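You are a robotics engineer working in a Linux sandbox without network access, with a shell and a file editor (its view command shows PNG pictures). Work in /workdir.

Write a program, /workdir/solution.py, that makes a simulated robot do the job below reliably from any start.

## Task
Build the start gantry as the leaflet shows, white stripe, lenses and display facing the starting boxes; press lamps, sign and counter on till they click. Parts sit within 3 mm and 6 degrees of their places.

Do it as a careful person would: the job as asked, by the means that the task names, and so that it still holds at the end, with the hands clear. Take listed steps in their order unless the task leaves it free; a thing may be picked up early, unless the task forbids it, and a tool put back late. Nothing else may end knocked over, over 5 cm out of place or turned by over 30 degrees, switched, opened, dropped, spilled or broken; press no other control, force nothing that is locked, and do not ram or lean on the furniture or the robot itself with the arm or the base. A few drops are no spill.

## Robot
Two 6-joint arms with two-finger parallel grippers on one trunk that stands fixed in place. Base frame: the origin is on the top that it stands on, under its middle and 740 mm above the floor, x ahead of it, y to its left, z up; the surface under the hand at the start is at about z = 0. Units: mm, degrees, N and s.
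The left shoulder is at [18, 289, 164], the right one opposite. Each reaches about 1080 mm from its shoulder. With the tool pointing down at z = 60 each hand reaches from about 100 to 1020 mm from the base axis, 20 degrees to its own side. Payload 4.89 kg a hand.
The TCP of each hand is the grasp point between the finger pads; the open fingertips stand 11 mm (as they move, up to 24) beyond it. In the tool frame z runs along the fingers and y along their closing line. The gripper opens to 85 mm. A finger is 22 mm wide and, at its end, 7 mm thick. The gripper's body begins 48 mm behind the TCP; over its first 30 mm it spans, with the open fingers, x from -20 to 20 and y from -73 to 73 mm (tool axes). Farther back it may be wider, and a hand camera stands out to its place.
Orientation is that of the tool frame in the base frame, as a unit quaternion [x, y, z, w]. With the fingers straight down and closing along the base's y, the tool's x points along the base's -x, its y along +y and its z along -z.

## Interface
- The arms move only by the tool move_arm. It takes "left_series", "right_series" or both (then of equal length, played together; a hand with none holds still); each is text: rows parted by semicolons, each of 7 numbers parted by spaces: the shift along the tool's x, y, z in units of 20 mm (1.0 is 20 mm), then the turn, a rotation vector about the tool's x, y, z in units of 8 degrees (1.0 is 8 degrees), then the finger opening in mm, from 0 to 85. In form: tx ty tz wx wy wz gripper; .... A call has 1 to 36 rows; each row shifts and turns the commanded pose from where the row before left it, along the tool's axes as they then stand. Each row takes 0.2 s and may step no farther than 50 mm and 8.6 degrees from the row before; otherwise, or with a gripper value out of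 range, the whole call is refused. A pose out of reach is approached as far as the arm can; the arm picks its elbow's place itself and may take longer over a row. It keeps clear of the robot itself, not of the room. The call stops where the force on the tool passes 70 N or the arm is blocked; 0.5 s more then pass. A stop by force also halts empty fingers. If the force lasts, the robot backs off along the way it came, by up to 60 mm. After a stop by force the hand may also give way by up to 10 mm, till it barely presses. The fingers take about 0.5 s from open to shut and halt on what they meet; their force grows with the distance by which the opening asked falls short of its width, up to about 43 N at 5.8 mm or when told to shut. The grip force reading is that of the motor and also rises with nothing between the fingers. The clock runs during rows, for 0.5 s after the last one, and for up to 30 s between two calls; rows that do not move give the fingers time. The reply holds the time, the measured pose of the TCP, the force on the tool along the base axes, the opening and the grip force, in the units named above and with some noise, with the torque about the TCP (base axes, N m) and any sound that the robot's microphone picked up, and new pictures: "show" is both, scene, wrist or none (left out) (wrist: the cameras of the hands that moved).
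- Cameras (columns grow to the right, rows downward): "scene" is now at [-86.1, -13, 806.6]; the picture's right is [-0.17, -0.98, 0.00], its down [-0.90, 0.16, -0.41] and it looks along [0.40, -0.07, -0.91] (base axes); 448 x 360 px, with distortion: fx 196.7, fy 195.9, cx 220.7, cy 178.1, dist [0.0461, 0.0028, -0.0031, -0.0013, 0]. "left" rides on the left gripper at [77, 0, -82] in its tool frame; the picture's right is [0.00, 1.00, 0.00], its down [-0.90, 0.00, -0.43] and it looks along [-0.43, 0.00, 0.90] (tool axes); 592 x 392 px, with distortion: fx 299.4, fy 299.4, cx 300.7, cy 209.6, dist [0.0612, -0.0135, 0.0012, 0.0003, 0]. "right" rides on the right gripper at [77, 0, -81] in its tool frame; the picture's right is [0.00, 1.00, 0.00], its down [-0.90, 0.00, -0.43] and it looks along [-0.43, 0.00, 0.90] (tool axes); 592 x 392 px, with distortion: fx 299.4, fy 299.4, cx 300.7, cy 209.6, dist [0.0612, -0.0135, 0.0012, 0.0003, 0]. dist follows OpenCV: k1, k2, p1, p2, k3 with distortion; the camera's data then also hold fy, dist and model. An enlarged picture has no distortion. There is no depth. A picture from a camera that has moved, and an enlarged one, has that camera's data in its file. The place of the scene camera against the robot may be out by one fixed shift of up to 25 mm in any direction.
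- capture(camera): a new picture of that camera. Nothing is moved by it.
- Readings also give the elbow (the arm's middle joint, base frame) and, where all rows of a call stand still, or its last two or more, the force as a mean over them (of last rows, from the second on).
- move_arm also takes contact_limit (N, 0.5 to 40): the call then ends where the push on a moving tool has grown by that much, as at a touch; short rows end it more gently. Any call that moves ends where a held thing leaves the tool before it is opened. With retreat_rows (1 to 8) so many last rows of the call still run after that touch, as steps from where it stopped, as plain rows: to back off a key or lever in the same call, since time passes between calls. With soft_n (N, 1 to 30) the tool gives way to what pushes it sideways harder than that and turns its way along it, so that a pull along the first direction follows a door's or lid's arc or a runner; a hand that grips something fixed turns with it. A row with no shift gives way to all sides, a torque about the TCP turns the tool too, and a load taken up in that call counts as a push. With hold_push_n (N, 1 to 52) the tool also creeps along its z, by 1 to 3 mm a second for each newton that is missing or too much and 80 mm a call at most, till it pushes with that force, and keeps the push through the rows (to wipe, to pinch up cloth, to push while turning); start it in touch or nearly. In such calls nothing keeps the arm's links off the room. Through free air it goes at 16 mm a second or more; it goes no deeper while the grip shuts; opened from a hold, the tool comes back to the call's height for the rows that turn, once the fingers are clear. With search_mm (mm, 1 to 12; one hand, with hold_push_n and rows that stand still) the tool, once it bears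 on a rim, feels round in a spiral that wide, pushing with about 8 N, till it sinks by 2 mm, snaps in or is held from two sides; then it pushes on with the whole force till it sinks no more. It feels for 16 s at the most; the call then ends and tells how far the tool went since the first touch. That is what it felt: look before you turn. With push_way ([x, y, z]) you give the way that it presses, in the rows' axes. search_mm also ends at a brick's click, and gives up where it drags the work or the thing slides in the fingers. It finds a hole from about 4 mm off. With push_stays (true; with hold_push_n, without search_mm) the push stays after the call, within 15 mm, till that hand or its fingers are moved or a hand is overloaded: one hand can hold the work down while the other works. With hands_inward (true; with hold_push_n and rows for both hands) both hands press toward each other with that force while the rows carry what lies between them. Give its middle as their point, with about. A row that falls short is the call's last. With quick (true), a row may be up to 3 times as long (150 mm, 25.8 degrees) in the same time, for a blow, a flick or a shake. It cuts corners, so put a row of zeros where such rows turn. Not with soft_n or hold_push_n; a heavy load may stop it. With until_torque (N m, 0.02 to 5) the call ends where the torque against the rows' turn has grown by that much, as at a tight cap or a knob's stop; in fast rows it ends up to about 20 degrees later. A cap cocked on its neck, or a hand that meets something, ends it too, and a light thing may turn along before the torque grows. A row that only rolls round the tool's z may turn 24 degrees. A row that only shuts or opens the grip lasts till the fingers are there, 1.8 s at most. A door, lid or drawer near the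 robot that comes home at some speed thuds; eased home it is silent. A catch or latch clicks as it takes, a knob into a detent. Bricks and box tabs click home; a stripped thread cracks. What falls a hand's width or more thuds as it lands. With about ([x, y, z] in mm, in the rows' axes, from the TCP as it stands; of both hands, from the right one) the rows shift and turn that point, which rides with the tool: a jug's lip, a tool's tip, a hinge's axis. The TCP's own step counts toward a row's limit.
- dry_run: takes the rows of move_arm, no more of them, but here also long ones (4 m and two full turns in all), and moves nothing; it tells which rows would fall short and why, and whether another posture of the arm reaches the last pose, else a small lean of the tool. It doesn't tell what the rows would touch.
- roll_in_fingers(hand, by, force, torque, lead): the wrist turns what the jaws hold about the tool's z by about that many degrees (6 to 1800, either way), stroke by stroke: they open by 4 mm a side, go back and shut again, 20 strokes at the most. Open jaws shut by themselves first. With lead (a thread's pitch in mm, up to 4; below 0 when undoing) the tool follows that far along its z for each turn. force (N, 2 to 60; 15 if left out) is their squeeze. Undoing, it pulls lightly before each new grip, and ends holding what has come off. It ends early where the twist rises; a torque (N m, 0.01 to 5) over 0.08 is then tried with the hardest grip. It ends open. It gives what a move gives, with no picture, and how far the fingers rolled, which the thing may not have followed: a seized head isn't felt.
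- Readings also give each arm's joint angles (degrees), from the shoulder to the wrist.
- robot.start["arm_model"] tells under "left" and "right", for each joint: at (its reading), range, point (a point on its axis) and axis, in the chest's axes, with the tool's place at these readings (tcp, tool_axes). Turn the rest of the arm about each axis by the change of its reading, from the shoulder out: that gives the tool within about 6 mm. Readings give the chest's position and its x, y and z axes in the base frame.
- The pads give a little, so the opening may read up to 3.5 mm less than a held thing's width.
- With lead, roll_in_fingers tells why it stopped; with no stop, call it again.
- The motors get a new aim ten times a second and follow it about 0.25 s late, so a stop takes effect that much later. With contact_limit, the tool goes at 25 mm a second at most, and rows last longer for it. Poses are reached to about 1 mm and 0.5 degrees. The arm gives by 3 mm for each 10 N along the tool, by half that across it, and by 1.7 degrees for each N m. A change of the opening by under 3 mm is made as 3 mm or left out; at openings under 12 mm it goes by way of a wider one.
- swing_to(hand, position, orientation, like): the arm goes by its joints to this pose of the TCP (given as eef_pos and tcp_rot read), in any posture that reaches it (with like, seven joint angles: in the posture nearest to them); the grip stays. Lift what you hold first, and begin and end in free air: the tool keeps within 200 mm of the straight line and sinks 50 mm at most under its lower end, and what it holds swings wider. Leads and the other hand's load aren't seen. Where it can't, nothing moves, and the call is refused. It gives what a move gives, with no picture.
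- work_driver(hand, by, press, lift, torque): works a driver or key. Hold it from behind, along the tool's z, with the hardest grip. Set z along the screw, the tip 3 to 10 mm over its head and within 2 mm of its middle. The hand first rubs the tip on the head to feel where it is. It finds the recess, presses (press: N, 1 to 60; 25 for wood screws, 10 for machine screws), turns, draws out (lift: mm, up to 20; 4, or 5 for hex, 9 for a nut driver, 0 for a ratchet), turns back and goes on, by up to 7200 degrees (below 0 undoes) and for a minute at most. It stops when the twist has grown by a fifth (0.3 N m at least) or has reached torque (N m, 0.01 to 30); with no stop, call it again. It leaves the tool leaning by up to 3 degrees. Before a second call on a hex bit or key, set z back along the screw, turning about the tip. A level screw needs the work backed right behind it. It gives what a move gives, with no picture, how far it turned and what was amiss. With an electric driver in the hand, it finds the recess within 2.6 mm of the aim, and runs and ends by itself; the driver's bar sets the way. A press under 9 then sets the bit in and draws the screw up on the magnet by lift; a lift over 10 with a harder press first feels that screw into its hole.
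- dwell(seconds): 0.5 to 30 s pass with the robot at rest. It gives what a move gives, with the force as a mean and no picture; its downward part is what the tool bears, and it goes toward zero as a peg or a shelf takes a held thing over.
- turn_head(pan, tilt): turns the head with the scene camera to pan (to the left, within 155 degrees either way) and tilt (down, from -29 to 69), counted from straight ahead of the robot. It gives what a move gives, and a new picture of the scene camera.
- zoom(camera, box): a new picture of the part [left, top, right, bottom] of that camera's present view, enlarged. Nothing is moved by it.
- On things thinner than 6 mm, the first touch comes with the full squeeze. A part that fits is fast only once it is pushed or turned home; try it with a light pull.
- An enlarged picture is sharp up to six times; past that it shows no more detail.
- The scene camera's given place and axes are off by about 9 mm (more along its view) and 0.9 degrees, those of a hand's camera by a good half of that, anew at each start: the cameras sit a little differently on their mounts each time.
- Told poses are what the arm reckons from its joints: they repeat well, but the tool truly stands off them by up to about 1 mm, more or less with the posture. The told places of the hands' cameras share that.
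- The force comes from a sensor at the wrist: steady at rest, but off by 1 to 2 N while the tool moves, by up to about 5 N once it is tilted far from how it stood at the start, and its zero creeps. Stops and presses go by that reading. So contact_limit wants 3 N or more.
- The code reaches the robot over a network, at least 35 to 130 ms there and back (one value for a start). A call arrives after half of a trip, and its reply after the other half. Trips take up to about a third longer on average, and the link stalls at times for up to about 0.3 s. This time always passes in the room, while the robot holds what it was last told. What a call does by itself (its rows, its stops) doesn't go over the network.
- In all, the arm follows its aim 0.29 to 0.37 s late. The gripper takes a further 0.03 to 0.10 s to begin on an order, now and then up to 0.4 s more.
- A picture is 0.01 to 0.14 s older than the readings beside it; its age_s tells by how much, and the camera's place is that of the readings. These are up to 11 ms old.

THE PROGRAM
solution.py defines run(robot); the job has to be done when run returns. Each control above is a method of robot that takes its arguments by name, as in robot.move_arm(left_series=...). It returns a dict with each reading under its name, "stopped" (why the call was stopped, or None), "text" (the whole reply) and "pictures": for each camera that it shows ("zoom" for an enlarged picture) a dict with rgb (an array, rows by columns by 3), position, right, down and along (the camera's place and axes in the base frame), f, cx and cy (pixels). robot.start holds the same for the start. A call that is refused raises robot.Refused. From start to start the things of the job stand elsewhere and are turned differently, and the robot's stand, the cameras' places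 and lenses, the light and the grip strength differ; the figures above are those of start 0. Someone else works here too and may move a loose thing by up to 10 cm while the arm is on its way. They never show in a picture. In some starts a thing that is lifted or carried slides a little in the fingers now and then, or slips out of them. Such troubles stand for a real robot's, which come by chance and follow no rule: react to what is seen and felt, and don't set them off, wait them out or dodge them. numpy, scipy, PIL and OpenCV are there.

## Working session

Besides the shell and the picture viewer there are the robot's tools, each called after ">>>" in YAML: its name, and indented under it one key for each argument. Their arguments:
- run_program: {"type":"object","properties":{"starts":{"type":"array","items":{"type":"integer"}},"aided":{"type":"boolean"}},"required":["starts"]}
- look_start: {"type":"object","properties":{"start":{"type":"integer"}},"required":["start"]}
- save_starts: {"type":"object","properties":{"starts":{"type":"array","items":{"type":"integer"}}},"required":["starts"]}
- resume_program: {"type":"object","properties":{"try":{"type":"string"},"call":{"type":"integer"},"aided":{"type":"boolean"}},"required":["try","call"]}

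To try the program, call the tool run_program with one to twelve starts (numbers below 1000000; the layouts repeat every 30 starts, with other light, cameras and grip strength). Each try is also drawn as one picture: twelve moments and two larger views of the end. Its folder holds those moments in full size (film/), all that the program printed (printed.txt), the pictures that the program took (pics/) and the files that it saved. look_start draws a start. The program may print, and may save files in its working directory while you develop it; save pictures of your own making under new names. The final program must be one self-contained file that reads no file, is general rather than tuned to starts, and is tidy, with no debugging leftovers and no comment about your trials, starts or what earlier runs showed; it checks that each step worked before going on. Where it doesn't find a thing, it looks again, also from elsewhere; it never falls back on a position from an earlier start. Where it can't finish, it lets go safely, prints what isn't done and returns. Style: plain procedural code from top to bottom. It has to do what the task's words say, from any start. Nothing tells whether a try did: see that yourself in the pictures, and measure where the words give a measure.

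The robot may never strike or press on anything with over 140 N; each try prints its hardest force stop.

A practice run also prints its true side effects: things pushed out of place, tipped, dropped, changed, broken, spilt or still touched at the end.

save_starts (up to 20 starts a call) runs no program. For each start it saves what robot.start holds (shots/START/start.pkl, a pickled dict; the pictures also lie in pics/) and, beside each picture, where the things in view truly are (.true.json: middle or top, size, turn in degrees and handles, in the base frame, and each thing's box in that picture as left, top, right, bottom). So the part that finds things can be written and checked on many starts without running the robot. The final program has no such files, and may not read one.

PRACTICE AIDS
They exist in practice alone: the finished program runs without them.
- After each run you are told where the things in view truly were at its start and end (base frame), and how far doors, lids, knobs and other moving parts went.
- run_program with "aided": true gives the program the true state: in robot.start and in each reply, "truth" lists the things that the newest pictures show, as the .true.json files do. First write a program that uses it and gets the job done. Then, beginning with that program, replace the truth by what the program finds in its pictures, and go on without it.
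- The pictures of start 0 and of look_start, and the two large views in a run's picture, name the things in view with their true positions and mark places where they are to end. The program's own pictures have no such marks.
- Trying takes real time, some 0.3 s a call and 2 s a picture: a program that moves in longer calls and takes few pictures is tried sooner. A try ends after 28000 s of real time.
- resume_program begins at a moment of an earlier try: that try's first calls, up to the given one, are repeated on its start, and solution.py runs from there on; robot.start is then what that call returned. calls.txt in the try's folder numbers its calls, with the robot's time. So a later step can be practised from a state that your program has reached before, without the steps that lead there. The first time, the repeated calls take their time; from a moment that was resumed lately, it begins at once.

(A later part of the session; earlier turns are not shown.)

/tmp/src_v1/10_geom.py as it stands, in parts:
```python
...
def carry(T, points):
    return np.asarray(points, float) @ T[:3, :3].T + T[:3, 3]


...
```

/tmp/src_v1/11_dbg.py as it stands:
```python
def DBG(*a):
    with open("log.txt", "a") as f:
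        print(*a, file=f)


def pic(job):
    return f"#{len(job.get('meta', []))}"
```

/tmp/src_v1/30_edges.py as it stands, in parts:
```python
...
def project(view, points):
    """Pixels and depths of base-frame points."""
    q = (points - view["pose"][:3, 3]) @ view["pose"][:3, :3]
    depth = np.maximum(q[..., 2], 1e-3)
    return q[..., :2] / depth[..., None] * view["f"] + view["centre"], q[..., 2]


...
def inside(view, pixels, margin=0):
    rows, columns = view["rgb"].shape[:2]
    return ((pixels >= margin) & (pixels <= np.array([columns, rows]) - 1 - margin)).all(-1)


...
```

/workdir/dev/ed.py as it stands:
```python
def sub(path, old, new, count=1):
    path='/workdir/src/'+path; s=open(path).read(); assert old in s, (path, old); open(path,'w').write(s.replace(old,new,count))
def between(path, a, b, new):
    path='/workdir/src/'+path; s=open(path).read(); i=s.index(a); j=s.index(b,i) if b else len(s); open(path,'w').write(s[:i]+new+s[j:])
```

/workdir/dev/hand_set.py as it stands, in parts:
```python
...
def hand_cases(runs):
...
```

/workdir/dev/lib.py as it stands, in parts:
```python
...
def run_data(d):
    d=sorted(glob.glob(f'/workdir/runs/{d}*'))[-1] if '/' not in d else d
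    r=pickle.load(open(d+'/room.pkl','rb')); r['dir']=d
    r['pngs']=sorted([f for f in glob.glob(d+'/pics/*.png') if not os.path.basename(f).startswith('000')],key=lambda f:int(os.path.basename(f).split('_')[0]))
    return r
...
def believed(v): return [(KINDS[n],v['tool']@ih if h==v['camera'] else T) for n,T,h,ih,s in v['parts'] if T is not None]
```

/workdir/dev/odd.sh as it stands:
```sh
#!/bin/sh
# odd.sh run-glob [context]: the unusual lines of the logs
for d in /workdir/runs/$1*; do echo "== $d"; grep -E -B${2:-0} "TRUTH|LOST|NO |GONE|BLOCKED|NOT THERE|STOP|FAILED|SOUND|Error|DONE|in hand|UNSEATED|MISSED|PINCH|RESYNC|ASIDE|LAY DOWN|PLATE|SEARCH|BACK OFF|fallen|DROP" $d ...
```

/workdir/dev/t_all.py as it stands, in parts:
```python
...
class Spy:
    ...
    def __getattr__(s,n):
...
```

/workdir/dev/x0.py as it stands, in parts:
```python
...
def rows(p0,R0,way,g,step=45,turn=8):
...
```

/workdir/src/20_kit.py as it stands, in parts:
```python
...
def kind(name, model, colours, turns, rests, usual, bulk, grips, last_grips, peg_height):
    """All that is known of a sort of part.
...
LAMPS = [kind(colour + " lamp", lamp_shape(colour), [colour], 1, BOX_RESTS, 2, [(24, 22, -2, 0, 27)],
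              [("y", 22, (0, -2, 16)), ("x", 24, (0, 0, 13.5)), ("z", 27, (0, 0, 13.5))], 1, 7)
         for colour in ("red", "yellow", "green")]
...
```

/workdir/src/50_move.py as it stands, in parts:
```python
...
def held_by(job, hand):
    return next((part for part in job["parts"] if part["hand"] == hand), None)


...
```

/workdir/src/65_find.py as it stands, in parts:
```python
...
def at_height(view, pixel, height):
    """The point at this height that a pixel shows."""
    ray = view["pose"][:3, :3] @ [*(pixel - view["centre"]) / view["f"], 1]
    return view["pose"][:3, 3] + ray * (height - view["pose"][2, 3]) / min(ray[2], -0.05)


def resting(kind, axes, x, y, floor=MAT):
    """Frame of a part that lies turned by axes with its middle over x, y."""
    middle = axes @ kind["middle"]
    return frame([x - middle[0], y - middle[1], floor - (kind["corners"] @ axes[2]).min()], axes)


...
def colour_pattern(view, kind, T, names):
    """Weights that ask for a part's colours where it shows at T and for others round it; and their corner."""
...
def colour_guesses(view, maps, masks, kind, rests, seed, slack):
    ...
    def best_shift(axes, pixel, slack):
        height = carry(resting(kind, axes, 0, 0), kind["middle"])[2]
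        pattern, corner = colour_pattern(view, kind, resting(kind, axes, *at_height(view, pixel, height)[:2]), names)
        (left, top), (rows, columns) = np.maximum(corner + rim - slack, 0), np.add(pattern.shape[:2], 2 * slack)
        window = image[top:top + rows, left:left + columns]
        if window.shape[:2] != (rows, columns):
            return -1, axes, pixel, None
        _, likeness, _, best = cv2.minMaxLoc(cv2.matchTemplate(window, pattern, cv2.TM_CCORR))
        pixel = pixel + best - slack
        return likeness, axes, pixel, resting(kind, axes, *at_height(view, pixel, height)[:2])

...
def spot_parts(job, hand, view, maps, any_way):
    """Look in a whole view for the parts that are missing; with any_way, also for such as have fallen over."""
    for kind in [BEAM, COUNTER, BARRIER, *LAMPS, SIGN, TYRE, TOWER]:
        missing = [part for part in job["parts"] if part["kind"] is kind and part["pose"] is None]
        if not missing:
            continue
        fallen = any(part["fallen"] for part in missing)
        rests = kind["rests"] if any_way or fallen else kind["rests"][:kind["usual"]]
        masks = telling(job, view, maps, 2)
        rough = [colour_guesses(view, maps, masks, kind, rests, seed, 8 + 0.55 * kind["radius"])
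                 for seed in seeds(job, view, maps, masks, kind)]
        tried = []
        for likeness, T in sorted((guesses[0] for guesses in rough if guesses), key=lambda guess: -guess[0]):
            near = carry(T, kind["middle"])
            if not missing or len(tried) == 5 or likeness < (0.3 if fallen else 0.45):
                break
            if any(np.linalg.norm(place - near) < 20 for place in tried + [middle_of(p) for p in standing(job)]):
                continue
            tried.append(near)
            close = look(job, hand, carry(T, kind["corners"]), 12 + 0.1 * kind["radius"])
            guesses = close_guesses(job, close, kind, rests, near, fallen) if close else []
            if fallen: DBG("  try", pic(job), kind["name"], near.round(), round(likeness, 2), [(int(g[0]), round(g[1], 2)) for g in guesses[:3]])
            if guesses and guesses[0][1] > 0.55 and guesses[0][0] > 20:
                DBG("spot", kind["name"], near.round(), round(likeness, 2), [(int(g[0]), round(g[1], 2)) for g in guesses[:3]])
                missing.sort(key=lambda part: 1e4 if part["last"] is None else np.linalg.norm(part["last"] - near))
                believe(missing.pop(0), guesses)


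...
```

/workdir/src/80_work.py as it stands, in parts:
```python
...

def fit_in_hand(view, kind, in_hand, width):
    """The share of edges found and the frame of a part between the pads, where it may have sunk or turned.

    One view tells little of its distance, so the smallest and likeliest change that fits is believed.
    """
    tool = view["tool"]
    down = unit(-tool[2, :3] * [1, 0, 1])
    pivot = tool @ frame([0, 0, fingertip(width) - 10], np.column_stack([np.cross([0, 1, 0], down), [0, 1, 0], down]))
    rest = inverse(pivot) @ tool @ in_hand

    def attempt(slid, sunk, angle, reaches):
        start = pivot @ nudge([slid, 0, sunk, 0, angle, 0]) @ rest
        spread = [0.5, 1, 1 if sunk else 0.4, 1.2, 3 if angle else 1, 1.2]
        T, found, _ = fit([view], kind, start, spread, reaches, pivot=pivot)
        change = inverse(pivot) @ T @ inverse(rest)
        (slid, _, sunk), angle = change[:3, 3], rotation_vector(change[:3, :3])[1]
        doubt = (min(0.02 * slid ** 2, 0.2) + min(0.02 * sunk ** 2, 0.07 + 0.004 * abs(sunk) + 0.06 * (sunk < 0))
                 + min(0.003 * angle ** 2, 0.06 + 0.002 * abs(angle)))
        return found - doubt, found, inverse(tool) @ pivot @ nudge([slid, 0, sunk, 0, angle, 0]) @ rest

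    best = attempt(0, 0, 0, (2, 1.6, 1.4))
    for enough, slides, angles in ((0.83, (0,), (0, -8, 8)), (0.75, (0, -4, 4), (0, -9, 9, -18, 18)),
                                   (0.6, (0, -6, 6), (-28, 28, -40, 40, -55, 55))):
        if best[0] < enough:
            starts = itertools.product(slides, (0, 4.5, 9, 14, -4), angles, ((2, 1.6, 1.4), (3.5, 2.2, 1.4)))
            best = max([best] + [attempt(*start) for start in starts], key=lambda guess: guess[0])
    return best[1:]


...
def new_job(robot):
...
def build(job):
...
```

```bash
cd /workdir && python3 - <<'E'
exec(open('dev/ed.py').read())
sub('65_find.py','''        pattern, corner = colour_pattern(view, kind, resting(kind, axes, *at_height(view, pixel, height)[:2]), names)
''','''        T = resting(kind, axes, *at_height(view, pixel, height)[:2])
        pixels, depth = project(view, carry(T, kind["corners"]))
        if depth.min() < 40 or not inside(view, pixels, -rim).all():
            return -1, axes, pixel, None
        pattern, corner = colour_pattern(view, kind, T, names)
''')
E
cat > dev/drop_tail.py <<'E'

import random
class Dropper(Spy):
    job=None; rng=None; chance=0.0; last=None; count=0
    def move_arm(s,**k):
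        hand="right" if "right_series" in k else "left"
        part=held_by(s.job,hand); rows=k[hand+"_series"].split(";")
        if part is not None and len(k)==1 and len(rows)>=8 and float(rows[0].split()[-1])==0 and s.job["reading"][hand+"_grip_width"]>1 and s.count<MOST and s.rng.random()<CHANCE.get(part["kind"]["name"],CHANCE[None]) and s.last is not part:
            s.last=part; s.count+=1
            n=s.rng.randint(1,len(rows)-1) if s.rng.random()<0.6 else s.rng.randint(1,5)
            w=min(85,s.job["reading"][hand+"_grip_width"]+20)
            out=Spy.__getattr__(s,"move_arm")(**{hand+"_series":";".join(rows[:n]+[f"0 0 0 0 0 0 {w}"]+["0 0 0 0 0 0 0"])})
            DBG("DROP",part["kind"]["name"],pic(s.job),round(s.t),np.round(out[hand+"_eef_pos"]),out[hand+"_grip_width"])
            out["stopped"]="dropped"; return out
        return Spy.__getattr__(s,"move_arm")(**k)
def run(robot):
    r=Dropper(robot); job=new_job(r); job["meta"]=[]; job["told"]=set(); r.job=job; r.rng=random.Random(SEED+int(abs(robot.start["right_eef_pos"][0]*10)))
    try:
        build(job)
        DBG("DONE",job["robot"].t)
    except Exception:
        DBG("FAILED",traceback.format_exc()[-700:])
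    finally:
        pickle.dump({k:job[k] for k in ("heights","near","mat","plate","meta","error","gains")},open("room.pkl","wb"))
E
cat > dev/mkdrop.sh <<'E'
#!/bin/sh
# mkdrop.sh "SEED=..;MOST=..;CHANCE={...}"
cd /workdir; (cat dev/t_all.py; echo "$1"; cat dev/drop_tail.py) > /tmp/t_drop.py; dev/build.sh /tmp/t_drop.py
E
chmod +x dev/mkdrop.sh; dev/build.sh dev/t_all.py; sed -n 1,60p dev/show.py; cat dev/lib.py
```

```text
exec(open('/workdir/dev/lib.py').read())
# show.py run cols scale n n n  (n with 'o' suffix: overlay beliefs)
r=run_data(sys.argv[1]); ims=[]; sc=float(sys.argv[3])
for a in sys.argv[4:]:
    v=run_view(r,int(a.rstrip('o')))
    im=draw(v,believed(v) if a.endswith('o') else [],sc); cv2.putText(im,a,(3,14),0,0.5,(255,255,0),1); ims.append(im)
sheet(ims,int(sys.argv[2]))
import glob,json,pickle,time,sys,os
for _f in sorted(glob.glob('/workdir/src/[1-8]*.py')): exec(compile(open(_f).read(),_f,'exec'))
from PIL import Image
np.set_printoptions(suppress=True,precision=2,linewidth=160)
def shot_of(png):
    j=json.load(open(png[:-4]+'.json')); j['rgb']=np.array(Image.open(png).convert('RGB')); return j
def sheet(ims,cols=2,name='/tmp/a.png'):
    h=max(i.shape[0] for i in ims); w=max(i.shape[1] for i in ims)
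    ims=[np.pad(i,((0,h-i.shape[0]),(0,w-i.shape[1]),(0,0))) for i in ims]
    while len(ims)%cols: ims.append(ims[0]*0)
    Image.fromarray(np.vstack([np.hstack(ims[i:i+cols]) for i in range(0,len(ims),cols)])).save(name)
def draw(v,items,sc=1):
    im=cv2.resize(v['rgb'],None,fx=sc,fy=sc,interpolation=cv2.INTER_CUBIC)
    for m,T in items:
        k=match_edges(v,m,T,1)
        if k:
            ok=(k['weight']>0)&(np.abs(edge_misses(k,T))<max(.5,1.2/k['scale']))
            for u,w in zip(project(v,carry(T,k['points']))[0],ok):
                cv2.circle(im,tuple(np.round((u+.5)*sc-.5).astype(int).tolist()),1,(255,0,255) if w else (0,255,255),-1)
    return im
def view_of(png,err=np.eye(4),gains=np.ones(3),opening=85):
    shot=shot_of(png); rgb=shot['rgb']
    if 'dist' in shot:
        matrix = np.array([[shot["f"], 0, shot["cx"] - 0.5], [0, shot.get("fy", shot["f"]), shot["cy"] - 0.5], [0, 0, 1]])
        even = np.array([[shot["f"], 0, shot["cx"] - 0.5], [0, shot["f"], shot["cy"] - 0.5], [0, 0, 1]])
        rgb = cv2.undistort(rgb, matrix, np.array(shot["dist"]), None, even)
    told=frame(shot["position"],Rotation.from_matrix(np.array([shot["right"], shot["down"], shot["along"]]).T).as_matrix())
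    v={"rgb": rgb, "f": shot["f"], "centre": np.array([shot["cx"], shot["cy"]]) - 0.5, "told": told,"pose": told @ err,"tool": told @ inverse(LENS),"gains":gains}
    v['hand']=[(fingers(opening),v['tool'])]; add_gradients(v); v['blind']=np.zeros(rgb.shape[:2],bool); return v
def survey_data(n):
    f=sorted(glob.glob(f'/workdir/runs/01[01]_start{n}/survey.pkl'))[-1]; d=pickle.load(open(f,'rb'))
    for v in d['views']+[z[2] for z in d['zooms']]:
        v['hand']=[(fingers(85),v['tool'])]; add_gradients(v)
        v['blind']=behind_arms({'aim':{'right':v['tool'],'left':rest_frames('left')[0]}},v)|(cv2.dilate((v['rgb'].max(2)==0).astype(np.uint8),np.ones((5,5)))>0)*(v['f']<400)
    return d
STARTS=[0,1,2,3,4,5,6,9,10,12,14,16,18,19]
SHAPES={'barrier':BARRIER,'tyre':TYRE,'tower':TOWER,'beam':BEAM,'red':LAMPS[0],'yellow':LAMPS[1],'green':LAMPS[2],'sign':SIGN,'counter':COUNTER}
def short(name):
    for k in ('barrier','tyre','tower','beam','sign','counter'):
        if k in name: return k
    if 'lamp' in name: return name.split()[0]
def true_pose(th):
    k=short(th['name']); m=SHAPES[k]
    R=turn('z',th['yaw'])@turn('x',{'sign':100.6}.get(k,90) if th['tilt']>45 else 0)
    return frame(np.array(th['centre'])-R@((m['low']+m['high'])/2),R)
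def pose_error(kd,T,T0):
    c=np.linalg.norm(carry(T,kd['middle'])-carry(T0,kd['middle']))
    a=min(np.linalg.norm(rotation_vector((T[:3,:3]@turn('z',360*i/kd['turns'])).T@T0[:3,:3])) for i in range(kd['turns']))
    return c,a
def run_data(d):
    d=sorted(glob.glob(f'/workdir/runs/{d}*'))[-1] if '/' not in d else d
    r=pickle.load(open(d+'/room.pkl','rb')); r['dir']=d
    r['pngs']=sorted([f for f in glob.glob(d+'/pics/*.png') if not os.path.basename(f).startswith('000')],key=lambda f:int(os.path.basename(f).split('_')[0]))
    return r
def run_view(r,k):
    m=r['meta'][k-1]; v=view_of(r['pngs'][k-1]); assert np.allclose(v['told'],m['told'],atol=0.01)
    v.update(m); v['hand']=[(fingers(m['opening']),m['tool'])]; v['blind']=behind_arms({'aim':m['aim']},v); return v
KINDS={k['name']:k for k in SHAPES.values()}
def believed(v): return [(KINDS[n],v['tool']@ih if h==v['camera'] else T) for n,T,h,ih,s in v['parts'] if T is not None]
```

>>> run_program:
  starts: [0,1,3,5]
  aided: true

```text
start 0: the program ran to its end; ended at 712 s after 426 calls; force stops 0; side effects: none; picture: runs/019_start0/film.png
truly, at the start (base frame, mm): striped barrier middle [587.0, 94.0, 15.0], turned -142.0 degrees; tyre stack middle [435.0, 18.0, 17.0], turned -164.0 degrees; lattice tower middle [392.0, 99.0, 70.0], turned -69.0 degrees; striped barrier middle [470.0, -168.0, 17.0], turned 19.0 degrees; tyre stack middle [457.0, -297.0, 17.0], turned 177.0 degrees; lattice tower middle [482.0, -373.0, 70.0], turned -118.0 degrees; blue gantry beam middle [156.0, -200.0, 15.0], turned -37.0 degrees; red start lamp middle [233.0, 66.0, 13.0], turned -54.0 degrees; yellow start lamp middle [239.0, -32.0, 13.0], turned -4.0 degrees; green start lamp middle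 [474.0, -84.0, 13.0], turned -170.0 degrees; chequered sign middle [402.0, -395.0, 8.0], turned -96.0 degrees; purple lap counter middle [475.0, -440.0, 11.0], turned -170.0 degrees; gantry leaflet middle [664.0, -184.0, 133.0], turned -91.0 degrees; teal body shell middle [359.0, 290.0, 24.0], turned -93.0 degrees; start plate middle [365.0, -175.0, 19.0], turned -90.0 degrees; red top deck middle [445.0, 400.0, 14.0], turned -90.0 degrees
truly, at the end (base frame, mm): striped barrier middle [365.0, -273.0, 29.0], turned -90.0 degrees; tyre stack middle [329.0, -47.0, 29.0], turned -119.0 degrees; lattice tower middle [393.0, -47.0, 82.0], turned -90.0 degrees; striped barrier middle [365.0, -77.0, 29.0], turned 90.0 degrees; tyre stack middle [329.0, -303.0, 29.0], turned 117.0 degrees; lattice tower middle [393.0, -303.0, 82.0], turned -90.0 degrees; blue gantry beam middle [394.0, -175.0, 148.0], turned -90.0 degrees; red start lamp middle [392.0, -141.0, 168.0], turned -90.0 degrees; yellow start lamp middle [392.0, -175.0, 168.0], turned -90.0 degrees; green start lamp middle [392.0, -209.0, 168.0], turned -89.0 degrees; chequered sign middle [394.0, -90.0, 177.0], turned 90.0 degrees; purple lap counter middle [394.0, -260.0, 170.0], turned -90.0 degrees; start plate middle [365.0, -175.0, 19.0], turned -90.0 degrees; gantry leaflet middle [664.0, -184.0, 133.0], turned -91.0 degrees

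start 1: the program ran to its end; ended at 708 s after 422 calls; force stops 0; side effects: none; picture: runs/019_start1/film.png
truly, at the start (base frame, mm): striped barrier middle [398.0, 191.0, 17.0], turned -30.0 degrees; tyre stack middle [473.0, -128.0, 17.0], turned -2.0 degrees; lattice tower middle [455.0, 100.0, 70.0], turned -55.0 degrees; striped barrier middle [559.0, -460.0, 16.0], turned -149.0 degrees; tyre stack middle [312.0, -404.0, 17.0], turned 67.0 degrees; lattice tower middle [449.0, -450.0, 70.0], turned -102.0 degrees; blue gantry beam middle [153.0, -221.0, 15.0], turned -61.0 degrees; red start lamp middle [481.0, -30.0, 13.0], turned -160.0 degrees; yellow start lamp middle [315.0, 121.0, 13.0], turned -63.0 degrees; green start lamp middle [349.0, 37.0, 13.0], turned 90.0 degrees; purple lap counter middle [479.0, -312.0, 11.0], turned -100.0 degrees; gantry leaflet middle [664.0, -175.0, 133.0], turned -90.0 degrees; start plate middle [365.0, -175.0, 19.0], turned -90.0 degrees
truly, at the end (base frame, mm): striped barrier middle [365.0, -77.0, 29.0], turned -90.0 degrees; tyre stack middle [329.0, -47.0, 29.0], turned 72.0 degrees; lattice tower middle [393.0, -47.0, 82.0], turned -90.0 degrees; striped barrier middle [365.0, -273.0, 29.0], turned -90.0 degrees; tyre stack middle [329.0, -303.0, 29.0], turned -166.0 degrees; lattice tower middle [393.0, -303.0, 82.0], turned -90.0 degrees; blue gantry beam middle [393.0, -175.0, 148.0], turned -90.0 degrees; red start lamp middle [391.0, -141.0, 168.0], turned -90.0 degrees; yellow start lamp middle [391.0, -175.0, 168.0], turned -90.0 degrees; green start lamp middle [391.0, -209.0, 168.0], turned -90.0 degrees; chequered sign middle [393.0, -90.0, 177.0], turned 90.0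 degrees; purple lap counter middle [393.0, -260.0, 170.0], turned -90.0 degrees; start plate middle [365.0, -175.0, 19.0], turned -90.0 degrees; gantry leaflet middle [664.0, -175.0, 133.0], turned -90.0 degrees

start 3: the program ran to its end; ended at 713 s after 425 calls; force stops 0; side effects: none; picture: runs/019_start3/film.png
truly, at the start (base frame, mm): striped barrier middle [582.0, 93.0, 16.0], turned -43.0 degrees; tyre stack middle [363.0, 18.0, 17.0], turned -163.0 degrees; lattice tower middle [457.0, 75.0, 70.0], turned -122.0 degrees; lattice tower middle [477.0, -412.0, 70.0], turned -108.0 degrees; blue gantry beam middle [124.0, -186.0, 15.0], turned 148.0 degrees; red start lamp middle [259.0, -45.0, 13.0], turned 50.0 degrees; yellow start lamp middle [485.0, -42.0, 13.0], turned -42.0 degrees; green start lamp middle [284.0, 37.0, 13.0], turned -99.0 degrees; chequered sign middle [373.0, -416.0, 8.0], turned -62.0 degrees; purple lap counter middle [470.0, -173.0, 11.0], turned -75.0 degrees; gantry leaflet middle [664.0, -175.0, 133.0], turned -90.0 degrees; teal body shell middle [359.0, 290.0, 24.0], turned -93.0 degrees
truly, at the end (base frame, mm): striped barrier middle [365.0, -77.0, 29.0], turned 90.0 degrees; tyre stack middle [329.0, -47.0, 29.0], turned -103.0 degrees; lattice tower middle [393.0, -46.0, 82.0], turned -180.0 degrees; striped barrier middle [365.0, -273.0, 29.0], turned -90.0 degrees; tyre stack middle [329.0, -303.0, 29.0], turned -5.0 degrees; lattice tower middle [393.0, -303.0, 82.0], turned -90.0 degrees; blue gantry beam middle [394.0, -175.0, 148.0], turned -90.0 degrees; red start lamp middle [392.0, -141.0, 168.0], turned -90.0 degrees; yellow start lamp middle [392.0, -175.0, 168.0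], turned -90.0 degrees; green start lamp middle [391.0, -209.0, 168.0], turned -90.0 degrees; chequered sign middle [394.0, -90.0, 177.0], turned -90.0 degrees; purple lap counter middle [393.0, -260.0, 170.0], turned -90.0 degrees; start plate middle [365.0, -175.0, 19.0], turned -90.0 degrees; gantry leaflet middle [664.0, -175.0, 133.0], turned -90.0 degrees

start 5: the program ran to its end; ended at 783 s after 469 calls; force stops 0; side effects: none; picture: runs/019_start5/film.png
truly, at the start (base frame, mm): striped barrier middle [380.0, 39.0, 17.0], turned 180.0 degrees; tyre stack middle [198.0, 90.0, 17.0], turned -38.0 degrees; lattice tower middle [430.0, 53.0, 70.0], turned -74.0 degrees; striped barrier middle [435.0, -361.0, 17.0], turned -141.0 degrees; tyre stack middle [543.0, -487.0, 15.0], turned 59.0 degrees; lattice tower middle [438.0, -505.0, 70.0], turned -81.0 degrees; blue gantry beam middle [205.0, -201.0, 16.0], turned -83.0 degrees; red start lamp middle [68.0, -172.0, 11.0], turned 165.0 degrees; yellow start lamp middle [136.0, -286.0, 13.0], turned -106.0 degrees; green start lamp middle [63.0, -96.0, 11.0], turned -83.0 degrees; chequered sign middle [258.0, -432.0, 8.0], turned 145.0 degrees; purple lap counter middle [422.0, -187.0, 11.0], turned -101.0 degrees; gantry leaflet middle [606.0, -198.0, 133.0], turned -91.0 degrees
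truly, at the end (base frame, mm): striped barrier middle [315.0, -127.0, 29.0], turned 90.0 degrees; tyre stack middle [279.0, -97.0, 29.0], turned -2.0 degrees; lattice tower middle [343.0, -97.0, 82.0], turned -90.0 degrees; striped barrier middle [315.0, -323.0, 29.0], turned -90.0 degrees; tyre stack middle [279.0, -353.0, 29.0], turned 157.0 degrees; lattice tower middle [343.0, -353.0, 82.0], turned -90.0 degrees; blue gantry beam middle [344.0, -225.0, 148.0], turned -90.0 degrees; red start lamp middle [341.0, -190.0, 168.0], turned -90.0 degrees; yellow start lamp middle [342.0, -225.0, 168.0], turned -90.0 degrees; green start lamp middle [342.0, -259.0, 168.0], turned -90.0 degrees; chequered sign middle [343.0, -140.0, 177.0], turned 90.0 degrees; purple lap counter middle [344.0, -310.0, 170.0], turned -90.0 degrees; start plate middle [315.0, -225.0, 19.0], turned -90.0 degrees; gantry leaflet middle [606.0, -198.0, 133.0], turned -91.0 degrees
```

```bash
cd /workdir; dev/odd.sh 019 0 15
```

```text
== /workdir/runs/019_start0
RESYNC 3.0 [0.2, -1.2, 1.3]
RESYNC 3.7 [-1.2, 0.8, 0.6]
RESYNC 6.5 [1.4, 1.3, 7.6]
   SEARCH head pan, tilt: [-9.9, 65.9] [-0.8 -5.1  2.6] 7.6 
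  TRUTH #148 664s chequered sign [393.0, -90.0, 188.0] 90.0 1 off 6
  in hand sign #148 0.95 [5.4 0.4] 16.0
DONE 711.5
== /workdir/runs/019_start1
  TRUTH #12 40s red start lamp [481.0, -30.0, 13.0] -160.0 90 off 214
NO ROOM
DONE 707.7
== /workdir/runs/019_start3
NO ROOM
RESYNC 2.8 [-0.4, -0.5, 0.1]
DONE 712.7
== /workdir/runs/019_start5
  TRUTH #28 68s green start lamp [63.0, -96.0, 11.0] -83.0 90 off 99
NO ROOM
BACK OFF right [ 539. -474.   76.]
BACK OFF right [ 538. -470.  120.]
NO WAY to take yellow lamp
NO WAY to take green lamp
  TRUTH #111 474s red start lamp [203.0, -25.0, 16.0] -133.0 0 off 64
  TRUTH #154 662s yellow start lamp [341.0, -224.0, 181.0] -90.0 0 off 5
  in hand yellow lamp #154 0.93 [4.3 0.5] 22.0
   SEARCH stopped in row 8 (right hand): it sank and bears again, or is held from two sides; the commanded pose is now the measure [ 0.4  1.1 -0.5] 2.4 snap
DONE 782.5
```

View /workdir/runs/019_start3/film.png

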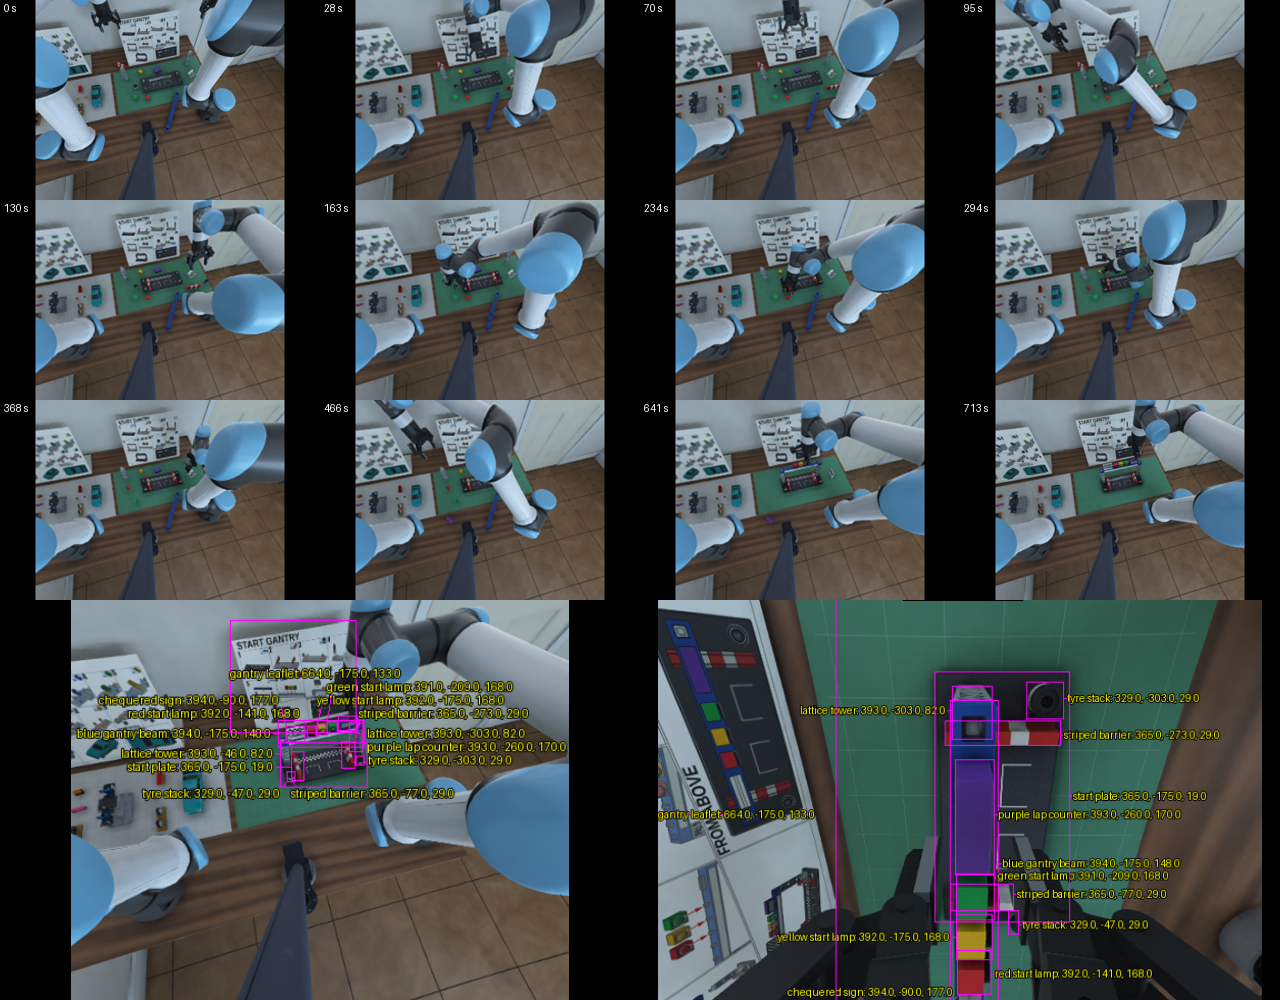

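```bash
cd /workdir && grep -B6 -A12 "RESYNC 6.5" runs/019_start0/log.txt | cut -c1-140; echo; head -22 runs/019_start1/log.txt | cut -c1-140; grep -B3 -A3 "NO ROOM" runs/019_start[135]/log.txt | cut -c22-150; grep -B3 -A9 "BACK OFF" runs/019_start5/log.txt | cut -c1-140
```

```text
   lower [ 0.1  0.5 -0.5] 3.7 
   press 0 [ 0.1  0.5 -0.5] 0.7 
  seated #122 0.9 0.5 0.2
take red lamp r #125 [221.  73.  15.] 0.92 1.0 0.5 tilt 0 seat
  support #128 0.89 [ 0.6  0.2 -0. ] 0.0
   lower [0.4 0.3 5.7] 1.7 
RESYNC 6.5 [1.4, 1.3, 7.6]
   SEARCH head pan, tilt: [-9.9, 65.9] [-0.8 -5.1  2.6] 7.6 
   press 25 [-0.5 -4.5  1.4] 17.4 snap
   press 0 [-1.5 -5.2  1.5] 2.8 snap
  seated #129 0.93 0.4 0.4
take yellow lamp r #132 [ 220. -110.   16.] 0.94 0.8 0.3 tilt 1 seat
  support #135 0.87 [-0.1  0.3 -0. ] 0.0
   lower [ 0.4 -0.1  1. ] 7.7 
   press 25 [0.4 0.4 0. ] 15.5 snap
   press 0 [-0.1  0.5  0. ] 0.0 snap
  seated #136 0.96 0.8 0.5
take green lamp r #139 [460.  39.  15.] 0.92 0.5 0.9 tilt 1 seat
  support #142 0.8 [0.1 0.  0. ] 0.0

spot beam [ 154. -220.   16.] 0.77 [(623, 0.94)]
spot red lamp [376. 161.  16.] 0.83 [(30, 0.61), (17, 0.58)]
  TRUTH #12 40s red start lamp [481.0, -30.0, 13.0] -160.0 90 off 214
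spot yellow lamp [314. 121.  16.] 0.93 [(111, 0.97), (41, 0.83), (32, 0.63)]
spot green lamp [347.  37.  16.] 0.84 [(114, 0.91), (106, 0.96), (35, 0.67)]
spot tower [455. 101.  70.] 0.64 [(108, 0.79), (-37, 0.4)]
spot lap counter [ 477. -311.   11.] 0.75 [(193, 0.98), (177, 0.94), (-175, 0.17)]
spot barrier [397. 189.  17.] 0.46 [(397, 0.93)]
spot tyre stack [ 472. -128.   17.] 0.79 [(196, 0.81)]
spot barrier [ 558. -460.   17.] 0.52 [(331, 0.93)]
spot sign [ 240. -415.    8.] 0.73 [(991, 0.85)]
spot tyre stack [ 311. -404.   17.] 0.73 [(205, 0.84)]
spot tower [ 448. -451.   70.] 0.81 [(294, 0.91)]
take barrier r #32 [398. 191.  17.] 0.91 0.8 0.1 tilt 0 seat
  support #35 0.86 [ 0.1  0.5 -0.2] 0.0
   lower [ 0.8 -0.  -0.6] 5.4 
   press 0 [ 0.8 -0.  -0.6] 1.2 
  seated #36 0.93 0.5 0.2
take barrier r #39 [ 558. -460.   16.] 0.9 0.1 0.2 tilt 2 seat
  support #42 0.9 [ 0.2 -0.5 -0.2] -0.0
   lower [ 0.7  0.4 -0.5] 3.7 
   press 0 [ 0.6  0.3 -0. ] 0.3 
xt-take sign r #75 [ 240. -416.    8.] 0.91 0.2 0.6 tilt 34 
xt-  set down [ 0.5 -0.2  0.5] [340.  18.  12.] tilt 35
xt-take sign r #81 [340.  39.   8.] 0.99 0.3 0.7 tilt 56 
xt:NO ROOM
xt-take sign r #84 [340.  39.   8.] 0.99 0.4 0.1 tilt 41 
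xt-  set down [-0.5 -0.   0.2] [ 490. -110.    2.] tilt 60
xt-take lap counter r #95 [ 478. -313.   11.] 0.96 0.8 1.4 tilt 30 

xt-take red lamp r #66 [260. -46.  13.] 0.95 2.3 1.5 tilt 30 
xt-  set down [ 0.1 -0.1  0.6] [371.  68.   2.] tilt 60
xt-take yellow lamp r #73 [484. -44.  13.] 0.83 3.3 2.4 tilt 45 
xt:NO ROOM
xt-take yellow lamp r #76 [485. -42.  13.] 0.97 0.6 2.5 tilt 45 
xt-  set down [ 0.6 -0.5 -0.2] [488. -49.   2.] tilt 45
xt-take green lamp r #83 [283.  37.  13.] 0.85 1.6 3.5 tilt 32 

xt-   press 0 [ 0.6  0.4 -0.9] 1.0 
xt-  seated #51 0.93 1.2 0.1
xt-take tyre stack r #54 [ 543. -487.   15.] 0.85 0.3 2.8 tilt 15 seat
xt:NO ROOM
xt-BACK OFF right [ 539. -474.   76.]
xt-BACK OFF right [ 538. -470.  120.]
xt-take tyre stack r #57 [ 543. -487.   15.] 0.96 0.6 2.1 tilt 15 seat
  seated #51 0.93 1.2 0.1
take tyre stack r #54 [ 543. -487.   15.] 0.85 0.3 2.8 tilt 15 seat
NO ROOM
BACK OFF right [ 539. -474.   76.]
BACK OFF right [ 538. -470.  120.]
take tyre stack r #57 [ 543. -487.   15.] 0.96 0.6 2.1 tilt 15 seat
  support #60 0.83 [-0.1 -0.4 -0. ] -0.0
   lower [ 0.2  0.  -0.5] 6.2 
   press 0 [ 0.3  0.1 -0.4] 1.1 
  seated #61 0.98 0.7 0.2
take red lamp r #65 [  68. -172.   11.] 0.96 0.5 1.0 tilt 45 
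  set down [ 0.4  0.4 -0.6] [192.  39.   2.] tilt 46
take yellow lamp r #73 [ 135. -287.   11.] 0.96 0.8 0.4 tilt 28 
  set down [ 0.1 -0.1 -1.1] [322.   3.  15.] tilt 30
```

```bash
cd /workdir && python3 dev/show.py 019_start0 2 1 126o 127o 128o 129o; python3 - <<'E'
exec(open('/workdir/dev/lib.py').read())
r=run_data('019_start0')
for k in (126,127,128,129):
    v=r['meta'][k-1]
    for t in v['truth']:
        if 'red start' in t['name']: print(k,round(v['t']),t['centre'],t['yaw'],t['tilt'],[ (carry(v['tool']@ih,LAMPS[0]['middle']).round(1), (v['tool']@ih)[2,:3].round(2)) for n,T,h,ih,s in v['parts'] if n=='red lamp' and h])
E
```

```text
126 540 [221.0, 72.0, 56.0] 150.0 0 [(array([221.1,  72.6,  55.4]), array([-0., -0.,  1.]))]
127 549 [391.0, -141.0, 183.0] -90.0 0 [(array([ 391.1, -141.2,  184.4]), array([0., 0., 1.]))]
128 549 [391.0, -141.0, 183.0] -90.0 0 [(array([ 391.1, -142.2,  183.8]), array([-0.,  0.,  1.]))]
129 576 [391.0, -141.0, 168.0] -90.0 0 []
```

View /tmp/a.png

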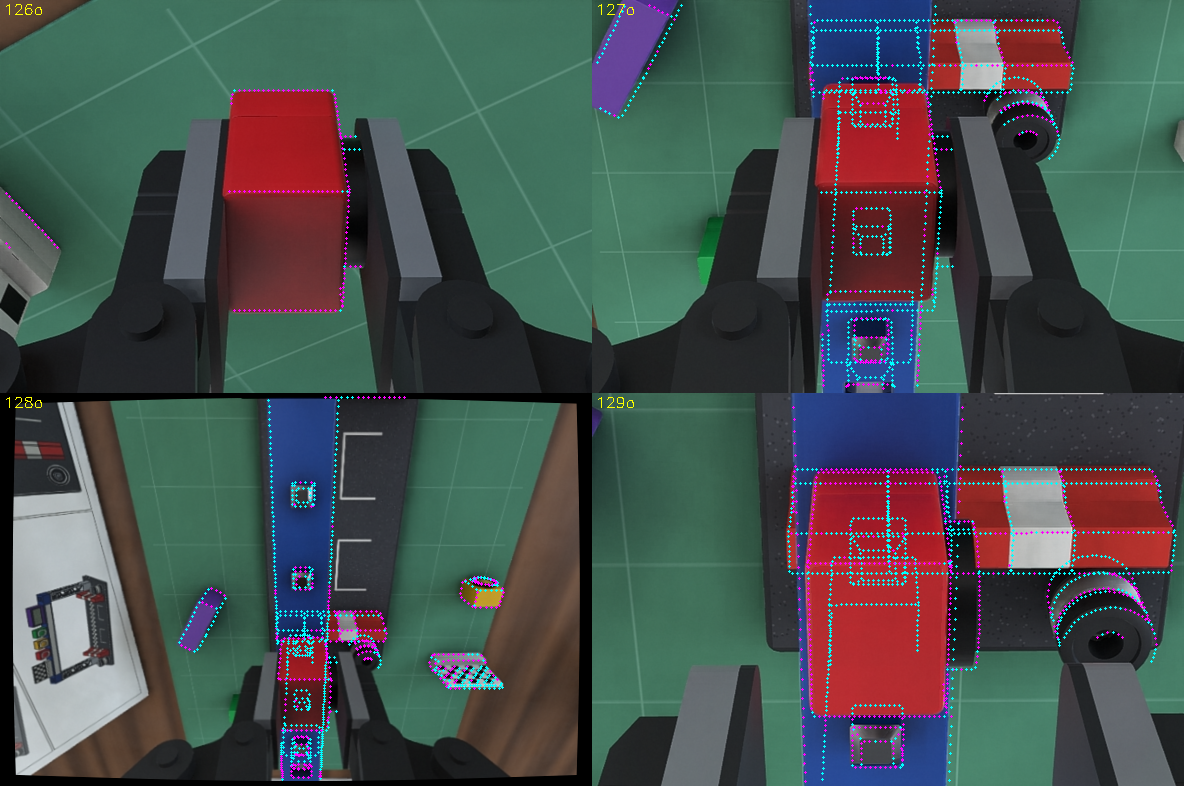

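```bash
cd /workdir && python3 - <<'E'
import glob,re,collections
d=collections.defaultdict(list)
for f in glob.glob('runs/01[2-9]*/log.txt'):
    for l in open(f):
        m=re.match(r'spot (.*?) \[.*?\] ([\d.]+) \[\((-?\d+), ([\d.]+)\)',l)
        if m: d[m[1].split()[-1]].append((float(m[4]),int(m[3]),float(m[2])))
for k,v in d.items(): print(k,len(v),sorted(v)[:7])
E
cat dev/f3.py
```

```text
beam 16 [(0.76, 204, 0.66), (0.77, 585, 0.62), (0.82, 442, 0.72), (0.84, 365, 0.71), (0.84, 475, 0.71), (0.89, 351, 0.64), (0.89, 425, 0.76)]
barrier 31 [(0.66, 122, 0.46), (0.78, 411, 0.72), (0.79, 414, 0.73), (0.79, 422, 0.71), (0.8, 434, 0.71), (0.84, 497, 0.72), (0.86, 480, 0.72)]
lamp 55 [(0.61, 30, 0.83), (0.8, 92, 0.91), (0.81, 142, 0.75), (0.86, 95, 0.91), (0.87, 130, 0.84), (0.88, 160, 0.78), (0.89, 77, 0.75)]
stack 33 [(0.67, 77, 0.69), (0.77, 183, 0.71), (0.78, 178, 0.73), (0.78, 193, 0.62), (0.78, 193, 0.71), (0.78, 204, 0.69), (0.8, 188, 0.72)]
tower 38 [(0.1, -348, 0.73), (0.1, -320, 0.74), (0.14, -326, 0.75), (0.14, -259, 0.66), (0.15, -277, 0.76), (0.16, -303, 0.71), (0.19, -220, 0.65)]
counter 18 [(0.7, 96, 0.69), (0.79, 273, 0.83), (0.9, 187, 0.74), (0.9, 327, 0.75), (0.91, 197, 0.74), (0.92, 165, 0.77), (0.93, 119, 0.84)]
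sign 38 [(0.01, -198, 0.53), (0.08, -184, 0.56), (0.12, -167, 0.46), (0.33, -63, 0.57), (0.34, -58, 0.58), (0.35, -56, 0.58), (0.85, 991, 0.73)]
src=open('/workdir/dev/hand_set.py').read().split("if __name__")[0]; exec(src)
from multiprocessing import Pool
C=hand_cases(sys.argv[1:])
def one(i):
    r,k,n,ih,t=C[i]; v=run_view(r,k); kd=KINDS[n]; tool=v['tool']; t0=time.time()
    f,T=fit_in_hand(v,kd,ih,v['opening'])
    e0=tool[:3,:3].T@(t['centre']-carry(tool@ih,kd['middle'])); e=tool[:3,:3].T@(t['centre']-carry(tool@T,kd['middle']))
    return r['dir'][-10:],k,n,round(f,2),e0.round(1),e.round(1),round(apart(kd,T,ih)[1],1),round(time.time()-t0,1)
with Pool(2) as p: R=p.map(one,range(len(C)))
for x in R:
    if np.linalg.norm(x[5])>2.4 or np.linalg.norm(x[4])>3.2 or x[3]<.62: print(*x)
print(len(R),np.mean([np.linalg.norm(x[5]) for x in R]),np.mean([np.linalg.norm(x[4]) for x in R]),np.mean([x[-1] for x in R]))
for n in KINDS: print(n,np.mean([x[5] for x in R if x[2]==n],0).round(1),np.std([x[5] for x in R if x[2]==n],0).round(1),end='; ')
```

```bash
cd /workdir && python3 - <<'E'
exec(open('dev/ed.py').read())
sub('65_find.py','if guesses and guesses[0][1] > 0.55 and guesses[0][0] > 20:','if guesses and np.greater(guesses[0][:2], (20, 0.55) if fallen else (50, 0.62)).all():')
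sub('80_work.py','def fit_in_hand(view, kind, in_hand, width):','def fit_in_hand(view, kind, in_hand, width, fresh):')
sub('80_work.py','''    One view tells little of its distance, so the smallest and likeliest change that fits is believed.
''','''    One view tells little of its distance, so the smallest and likeliest change that fits is believed:
    a fresh grip may be off sideways, and later on the part's weight draws it down.
''')
sub('80_work.py','spread = [0.5, 1, 1 if sunk else 0.4, 1.2, 3 if angle else 1, 1.2]','spread = [0.5 if fresh else SL, 1, 0.4 if fresh and not sunk else SK, 1.2, 3 if angle else 1, 1.2]')
s=open('dev/f3.py').read()
s=s.replace("f,T=fit_in_hand(v,kd,ih,v['opening'])","f,T=fit_in_hand(v,kd,ih,v['opening'],not any(p[2] for p in r['meta'][k-2]['parts']))")
s=s.replace("C=hand_cases(sys.argv[1:])","C=hand_cases(sys.argv[3:]); SL,SK=map(float,sys.argv[1:3])\nC=[c for c in C if any(p[2] for p in c[0]['meta'][c[1]-2]['parts'])]")
s=s.replace("if np.linalg.norm(x[5])>2.4 or np.linalg.norm(x[4])>3.2 or x[3]<.62","if np.linalg.norm(x[5])>2.0 or np.linalg.norm(x[4])>2.2 or x[3]<.62")
open('dev/f3.py','w').write(s)
E
sed -n 1,14p dev/hand_set.py; for p in "0.5 0.4" "0.15 1.0"; do python3 dev/f3.py $p 018_start0 018_start4 018_start9 019_start0 019_start1 019_start3 019_start5 | cut -c1-400; echo; done
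```

```text
exec(open('/workdir/dev/lib.py').read())
TN={'barrier':'striped barrier','tyre stack':'tyre stack','tower':'lattice tower','beam':'blue gantry beam','red lamp':'red start lamp','yellow lamp':'yellow start lamp','green lamp':'green start lamp','sign':'chequered sign','lap counter':'purple lap counter'}
def hand_cases(runs):
    out=[]
    for d in runs:
        r=run_data(d)
        for k,m in enumerate(r['meta'],1):
            h=[p for p in m['parts'] if p[2]]
            if not h or m['f']<400: continue
            n,T,hand,ih,_=h[0]; c=carry(m['tool']@ih,KINDS[n]['middle'])
            ts=[t for t in m['truth'] if t['name']==TN[n] and np.linalg.norm(t['centre']-c)<45]
            if ts and inside({'rgb':np.zeros((392,592))},project(m,c)[0],-200) and np.linalg.norm(m['tool'][:3,3]-c)<100 and m['tool'][2,3]<330:
                out.append((r,k,n,ih,min(ts,key=lambda t:np.linalg.norm(t['centre']-c))))
    return out
018_start9 84 yellow lamp 0.92 [-1.8 -0.3  2. ] [-1.8 -0.3  1.9] 0.7 0.0
018_start9 91 green lamp 0.91 [-2.3 -0.   3.2] [-2.3 -0.   3.2] 0.5 0.0
019_start0 63 red lamp 0.95 [-2.7  0.3  1.6] [-2.6  0.3  1.3] 1.0 0.0
019_start0 148 sign 0.93 [-0.4  0.3  5.5] [-0.8  0.3  0.8] 0.1 0.2
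019_start5 83 yellow lamp 0.9 [-2.3 -0.2  2.9] [-2.5 -0.2  2.7] 1.3 0.0
019_start5 154 yellow lamp 0.93 [-1.4 -0.5  4.3] [-1.7 -0.5 -0.1] 0.5 0.2
116 1.1626465375999588 1.2378971821083382 0.006896551724137932
barrier [-0.7  0.2 -0.3] [0.6 0.4 0.5]; tyre stack [-0.1 -0.  -0.8] [0.4 0.5 0.3]; tower [-0.6  0.  -0.2] [0.5 0.3 0.3]; beam nan nan; red lamp [-1.   0.   0.2] [0.7 0.5 0.8]; yellow lamp [-0.9 -0.1  0.2] [0.7 0.4 1. ]; green lamp [-0.7 -0.1  0.3] [0.7 0.5 1. ]; sign [-0.7 -0.1 -0.3] [0.6 0.4 0.5]; lap counter [-0.7 -0.1 -0.1] [0.5 0.5 0.7]; 

018_start9 84 yellow lamp 0.91 [-1.8 -0.3  2. ] [-1.6 -0.3  1.6] 0.5 0.0
018_start9 91 green lamp 0.92 [-2.3 -0.   3.2] [-2.  -0.   2.8] 0.4 0.0
019_start0 63 red lamp 0.93 [-2.7  0.3  1.6] [-2.8  0.3  1.6] 1.0 0.0
019_start0 148 sign 0.93 [-0.4  0.3  5.5] [-0.4  0.3 -0.2] 0.4 0.3
019_start5 83 yellow lamp 0.9 [-2.3 -0.2  2.9] [-2.5 -0.2  2.8] 1.2 0.0
019_start5 154 yellow lamp 0.94 [-1.4 -0.5  4.3] [-1.  -0.5 -0.9] 2.1 0.3
116 1.1292726474999266 1.2378971821083382 0.008620689655172414
barrier [-0.7  0.2 -0.3] [0.6 0.4 0.5]; tyre stack [-0.2 -0.  -0.7] [0.4 0.5 0.3]; tower [-0.6  0.  -0.3] [0.5 0.3 0.2]; beam nan nan; red lamp [-0.9  0.   0.1] [0.8 0.5 0.7]; yellow lamp [-0.8 -0.1  0.1] [0.7 0.4 1. ]; green lamp [-0.6 -0.1  0.2] [0.6 0.5 0.9]; sign [-0.7 -0.1 -0.3] [0.6 0.4 0.4]; lap counter [-0.7 -0.1 -0.1] [0.5 0.5 0.6]; 
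numpy/_core/fromnumeric.py:3860: RuntimeWarning: Mean of empty slice.
  return _methods._mean(a, axis=axis, dtype=dtype,
numpy/_core/_methods.py:144: RuntimeWarning: invalid value encountered in scalar divide
  ret = ret.dtype.type(ret / rcount)
numpy/_core/_methods.py:222: RuntimeWarning: Degrees of freedom <= 0 for slice
  ret = _var(a, axis=axis, dtype=dtype, out=out, ddof=ddof,
numpy/_core/_methods.py:180: RuntimeWarning: invalid value encountered in divide
  arrmean = um.true_divide(arrmean, div, out=arrmean,
numpy/_core/_methods.py:214: RuntimeWarning: invalid value encountered in scalar divide
  ret = ret.dtype.type(ret / rcount)
numpy/_core/fromnumeric.py:3860: RuntimeWarning: Mean of empty slice.
  return _methods._mean(a, axis=axis, dtype=dtype,
numpy/_core/_methods.py:144: RuntimeWarning: invalid value encountered in scalar divide
  ret = ret.dtype.type(ret / rcount)
numpy/_core/_methods.py:222: RuntimeWarning: Degrees of freedom <= 0 for slice
  ret = _var(a, axis=axis, dtype=dtype, out=out, ddof=ddof,
numpy/_core/_methods.py:180: RuntimeWarning: invalid value encountered in divide
  arrmean = um.true_divide(arrmean, div, out=arrmean,
numpy/_core/_methods.py:214: RuntimeWarning: invalid value encountered in scalar divide
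  ret = ret.dtype.type(ret / rcount)
```

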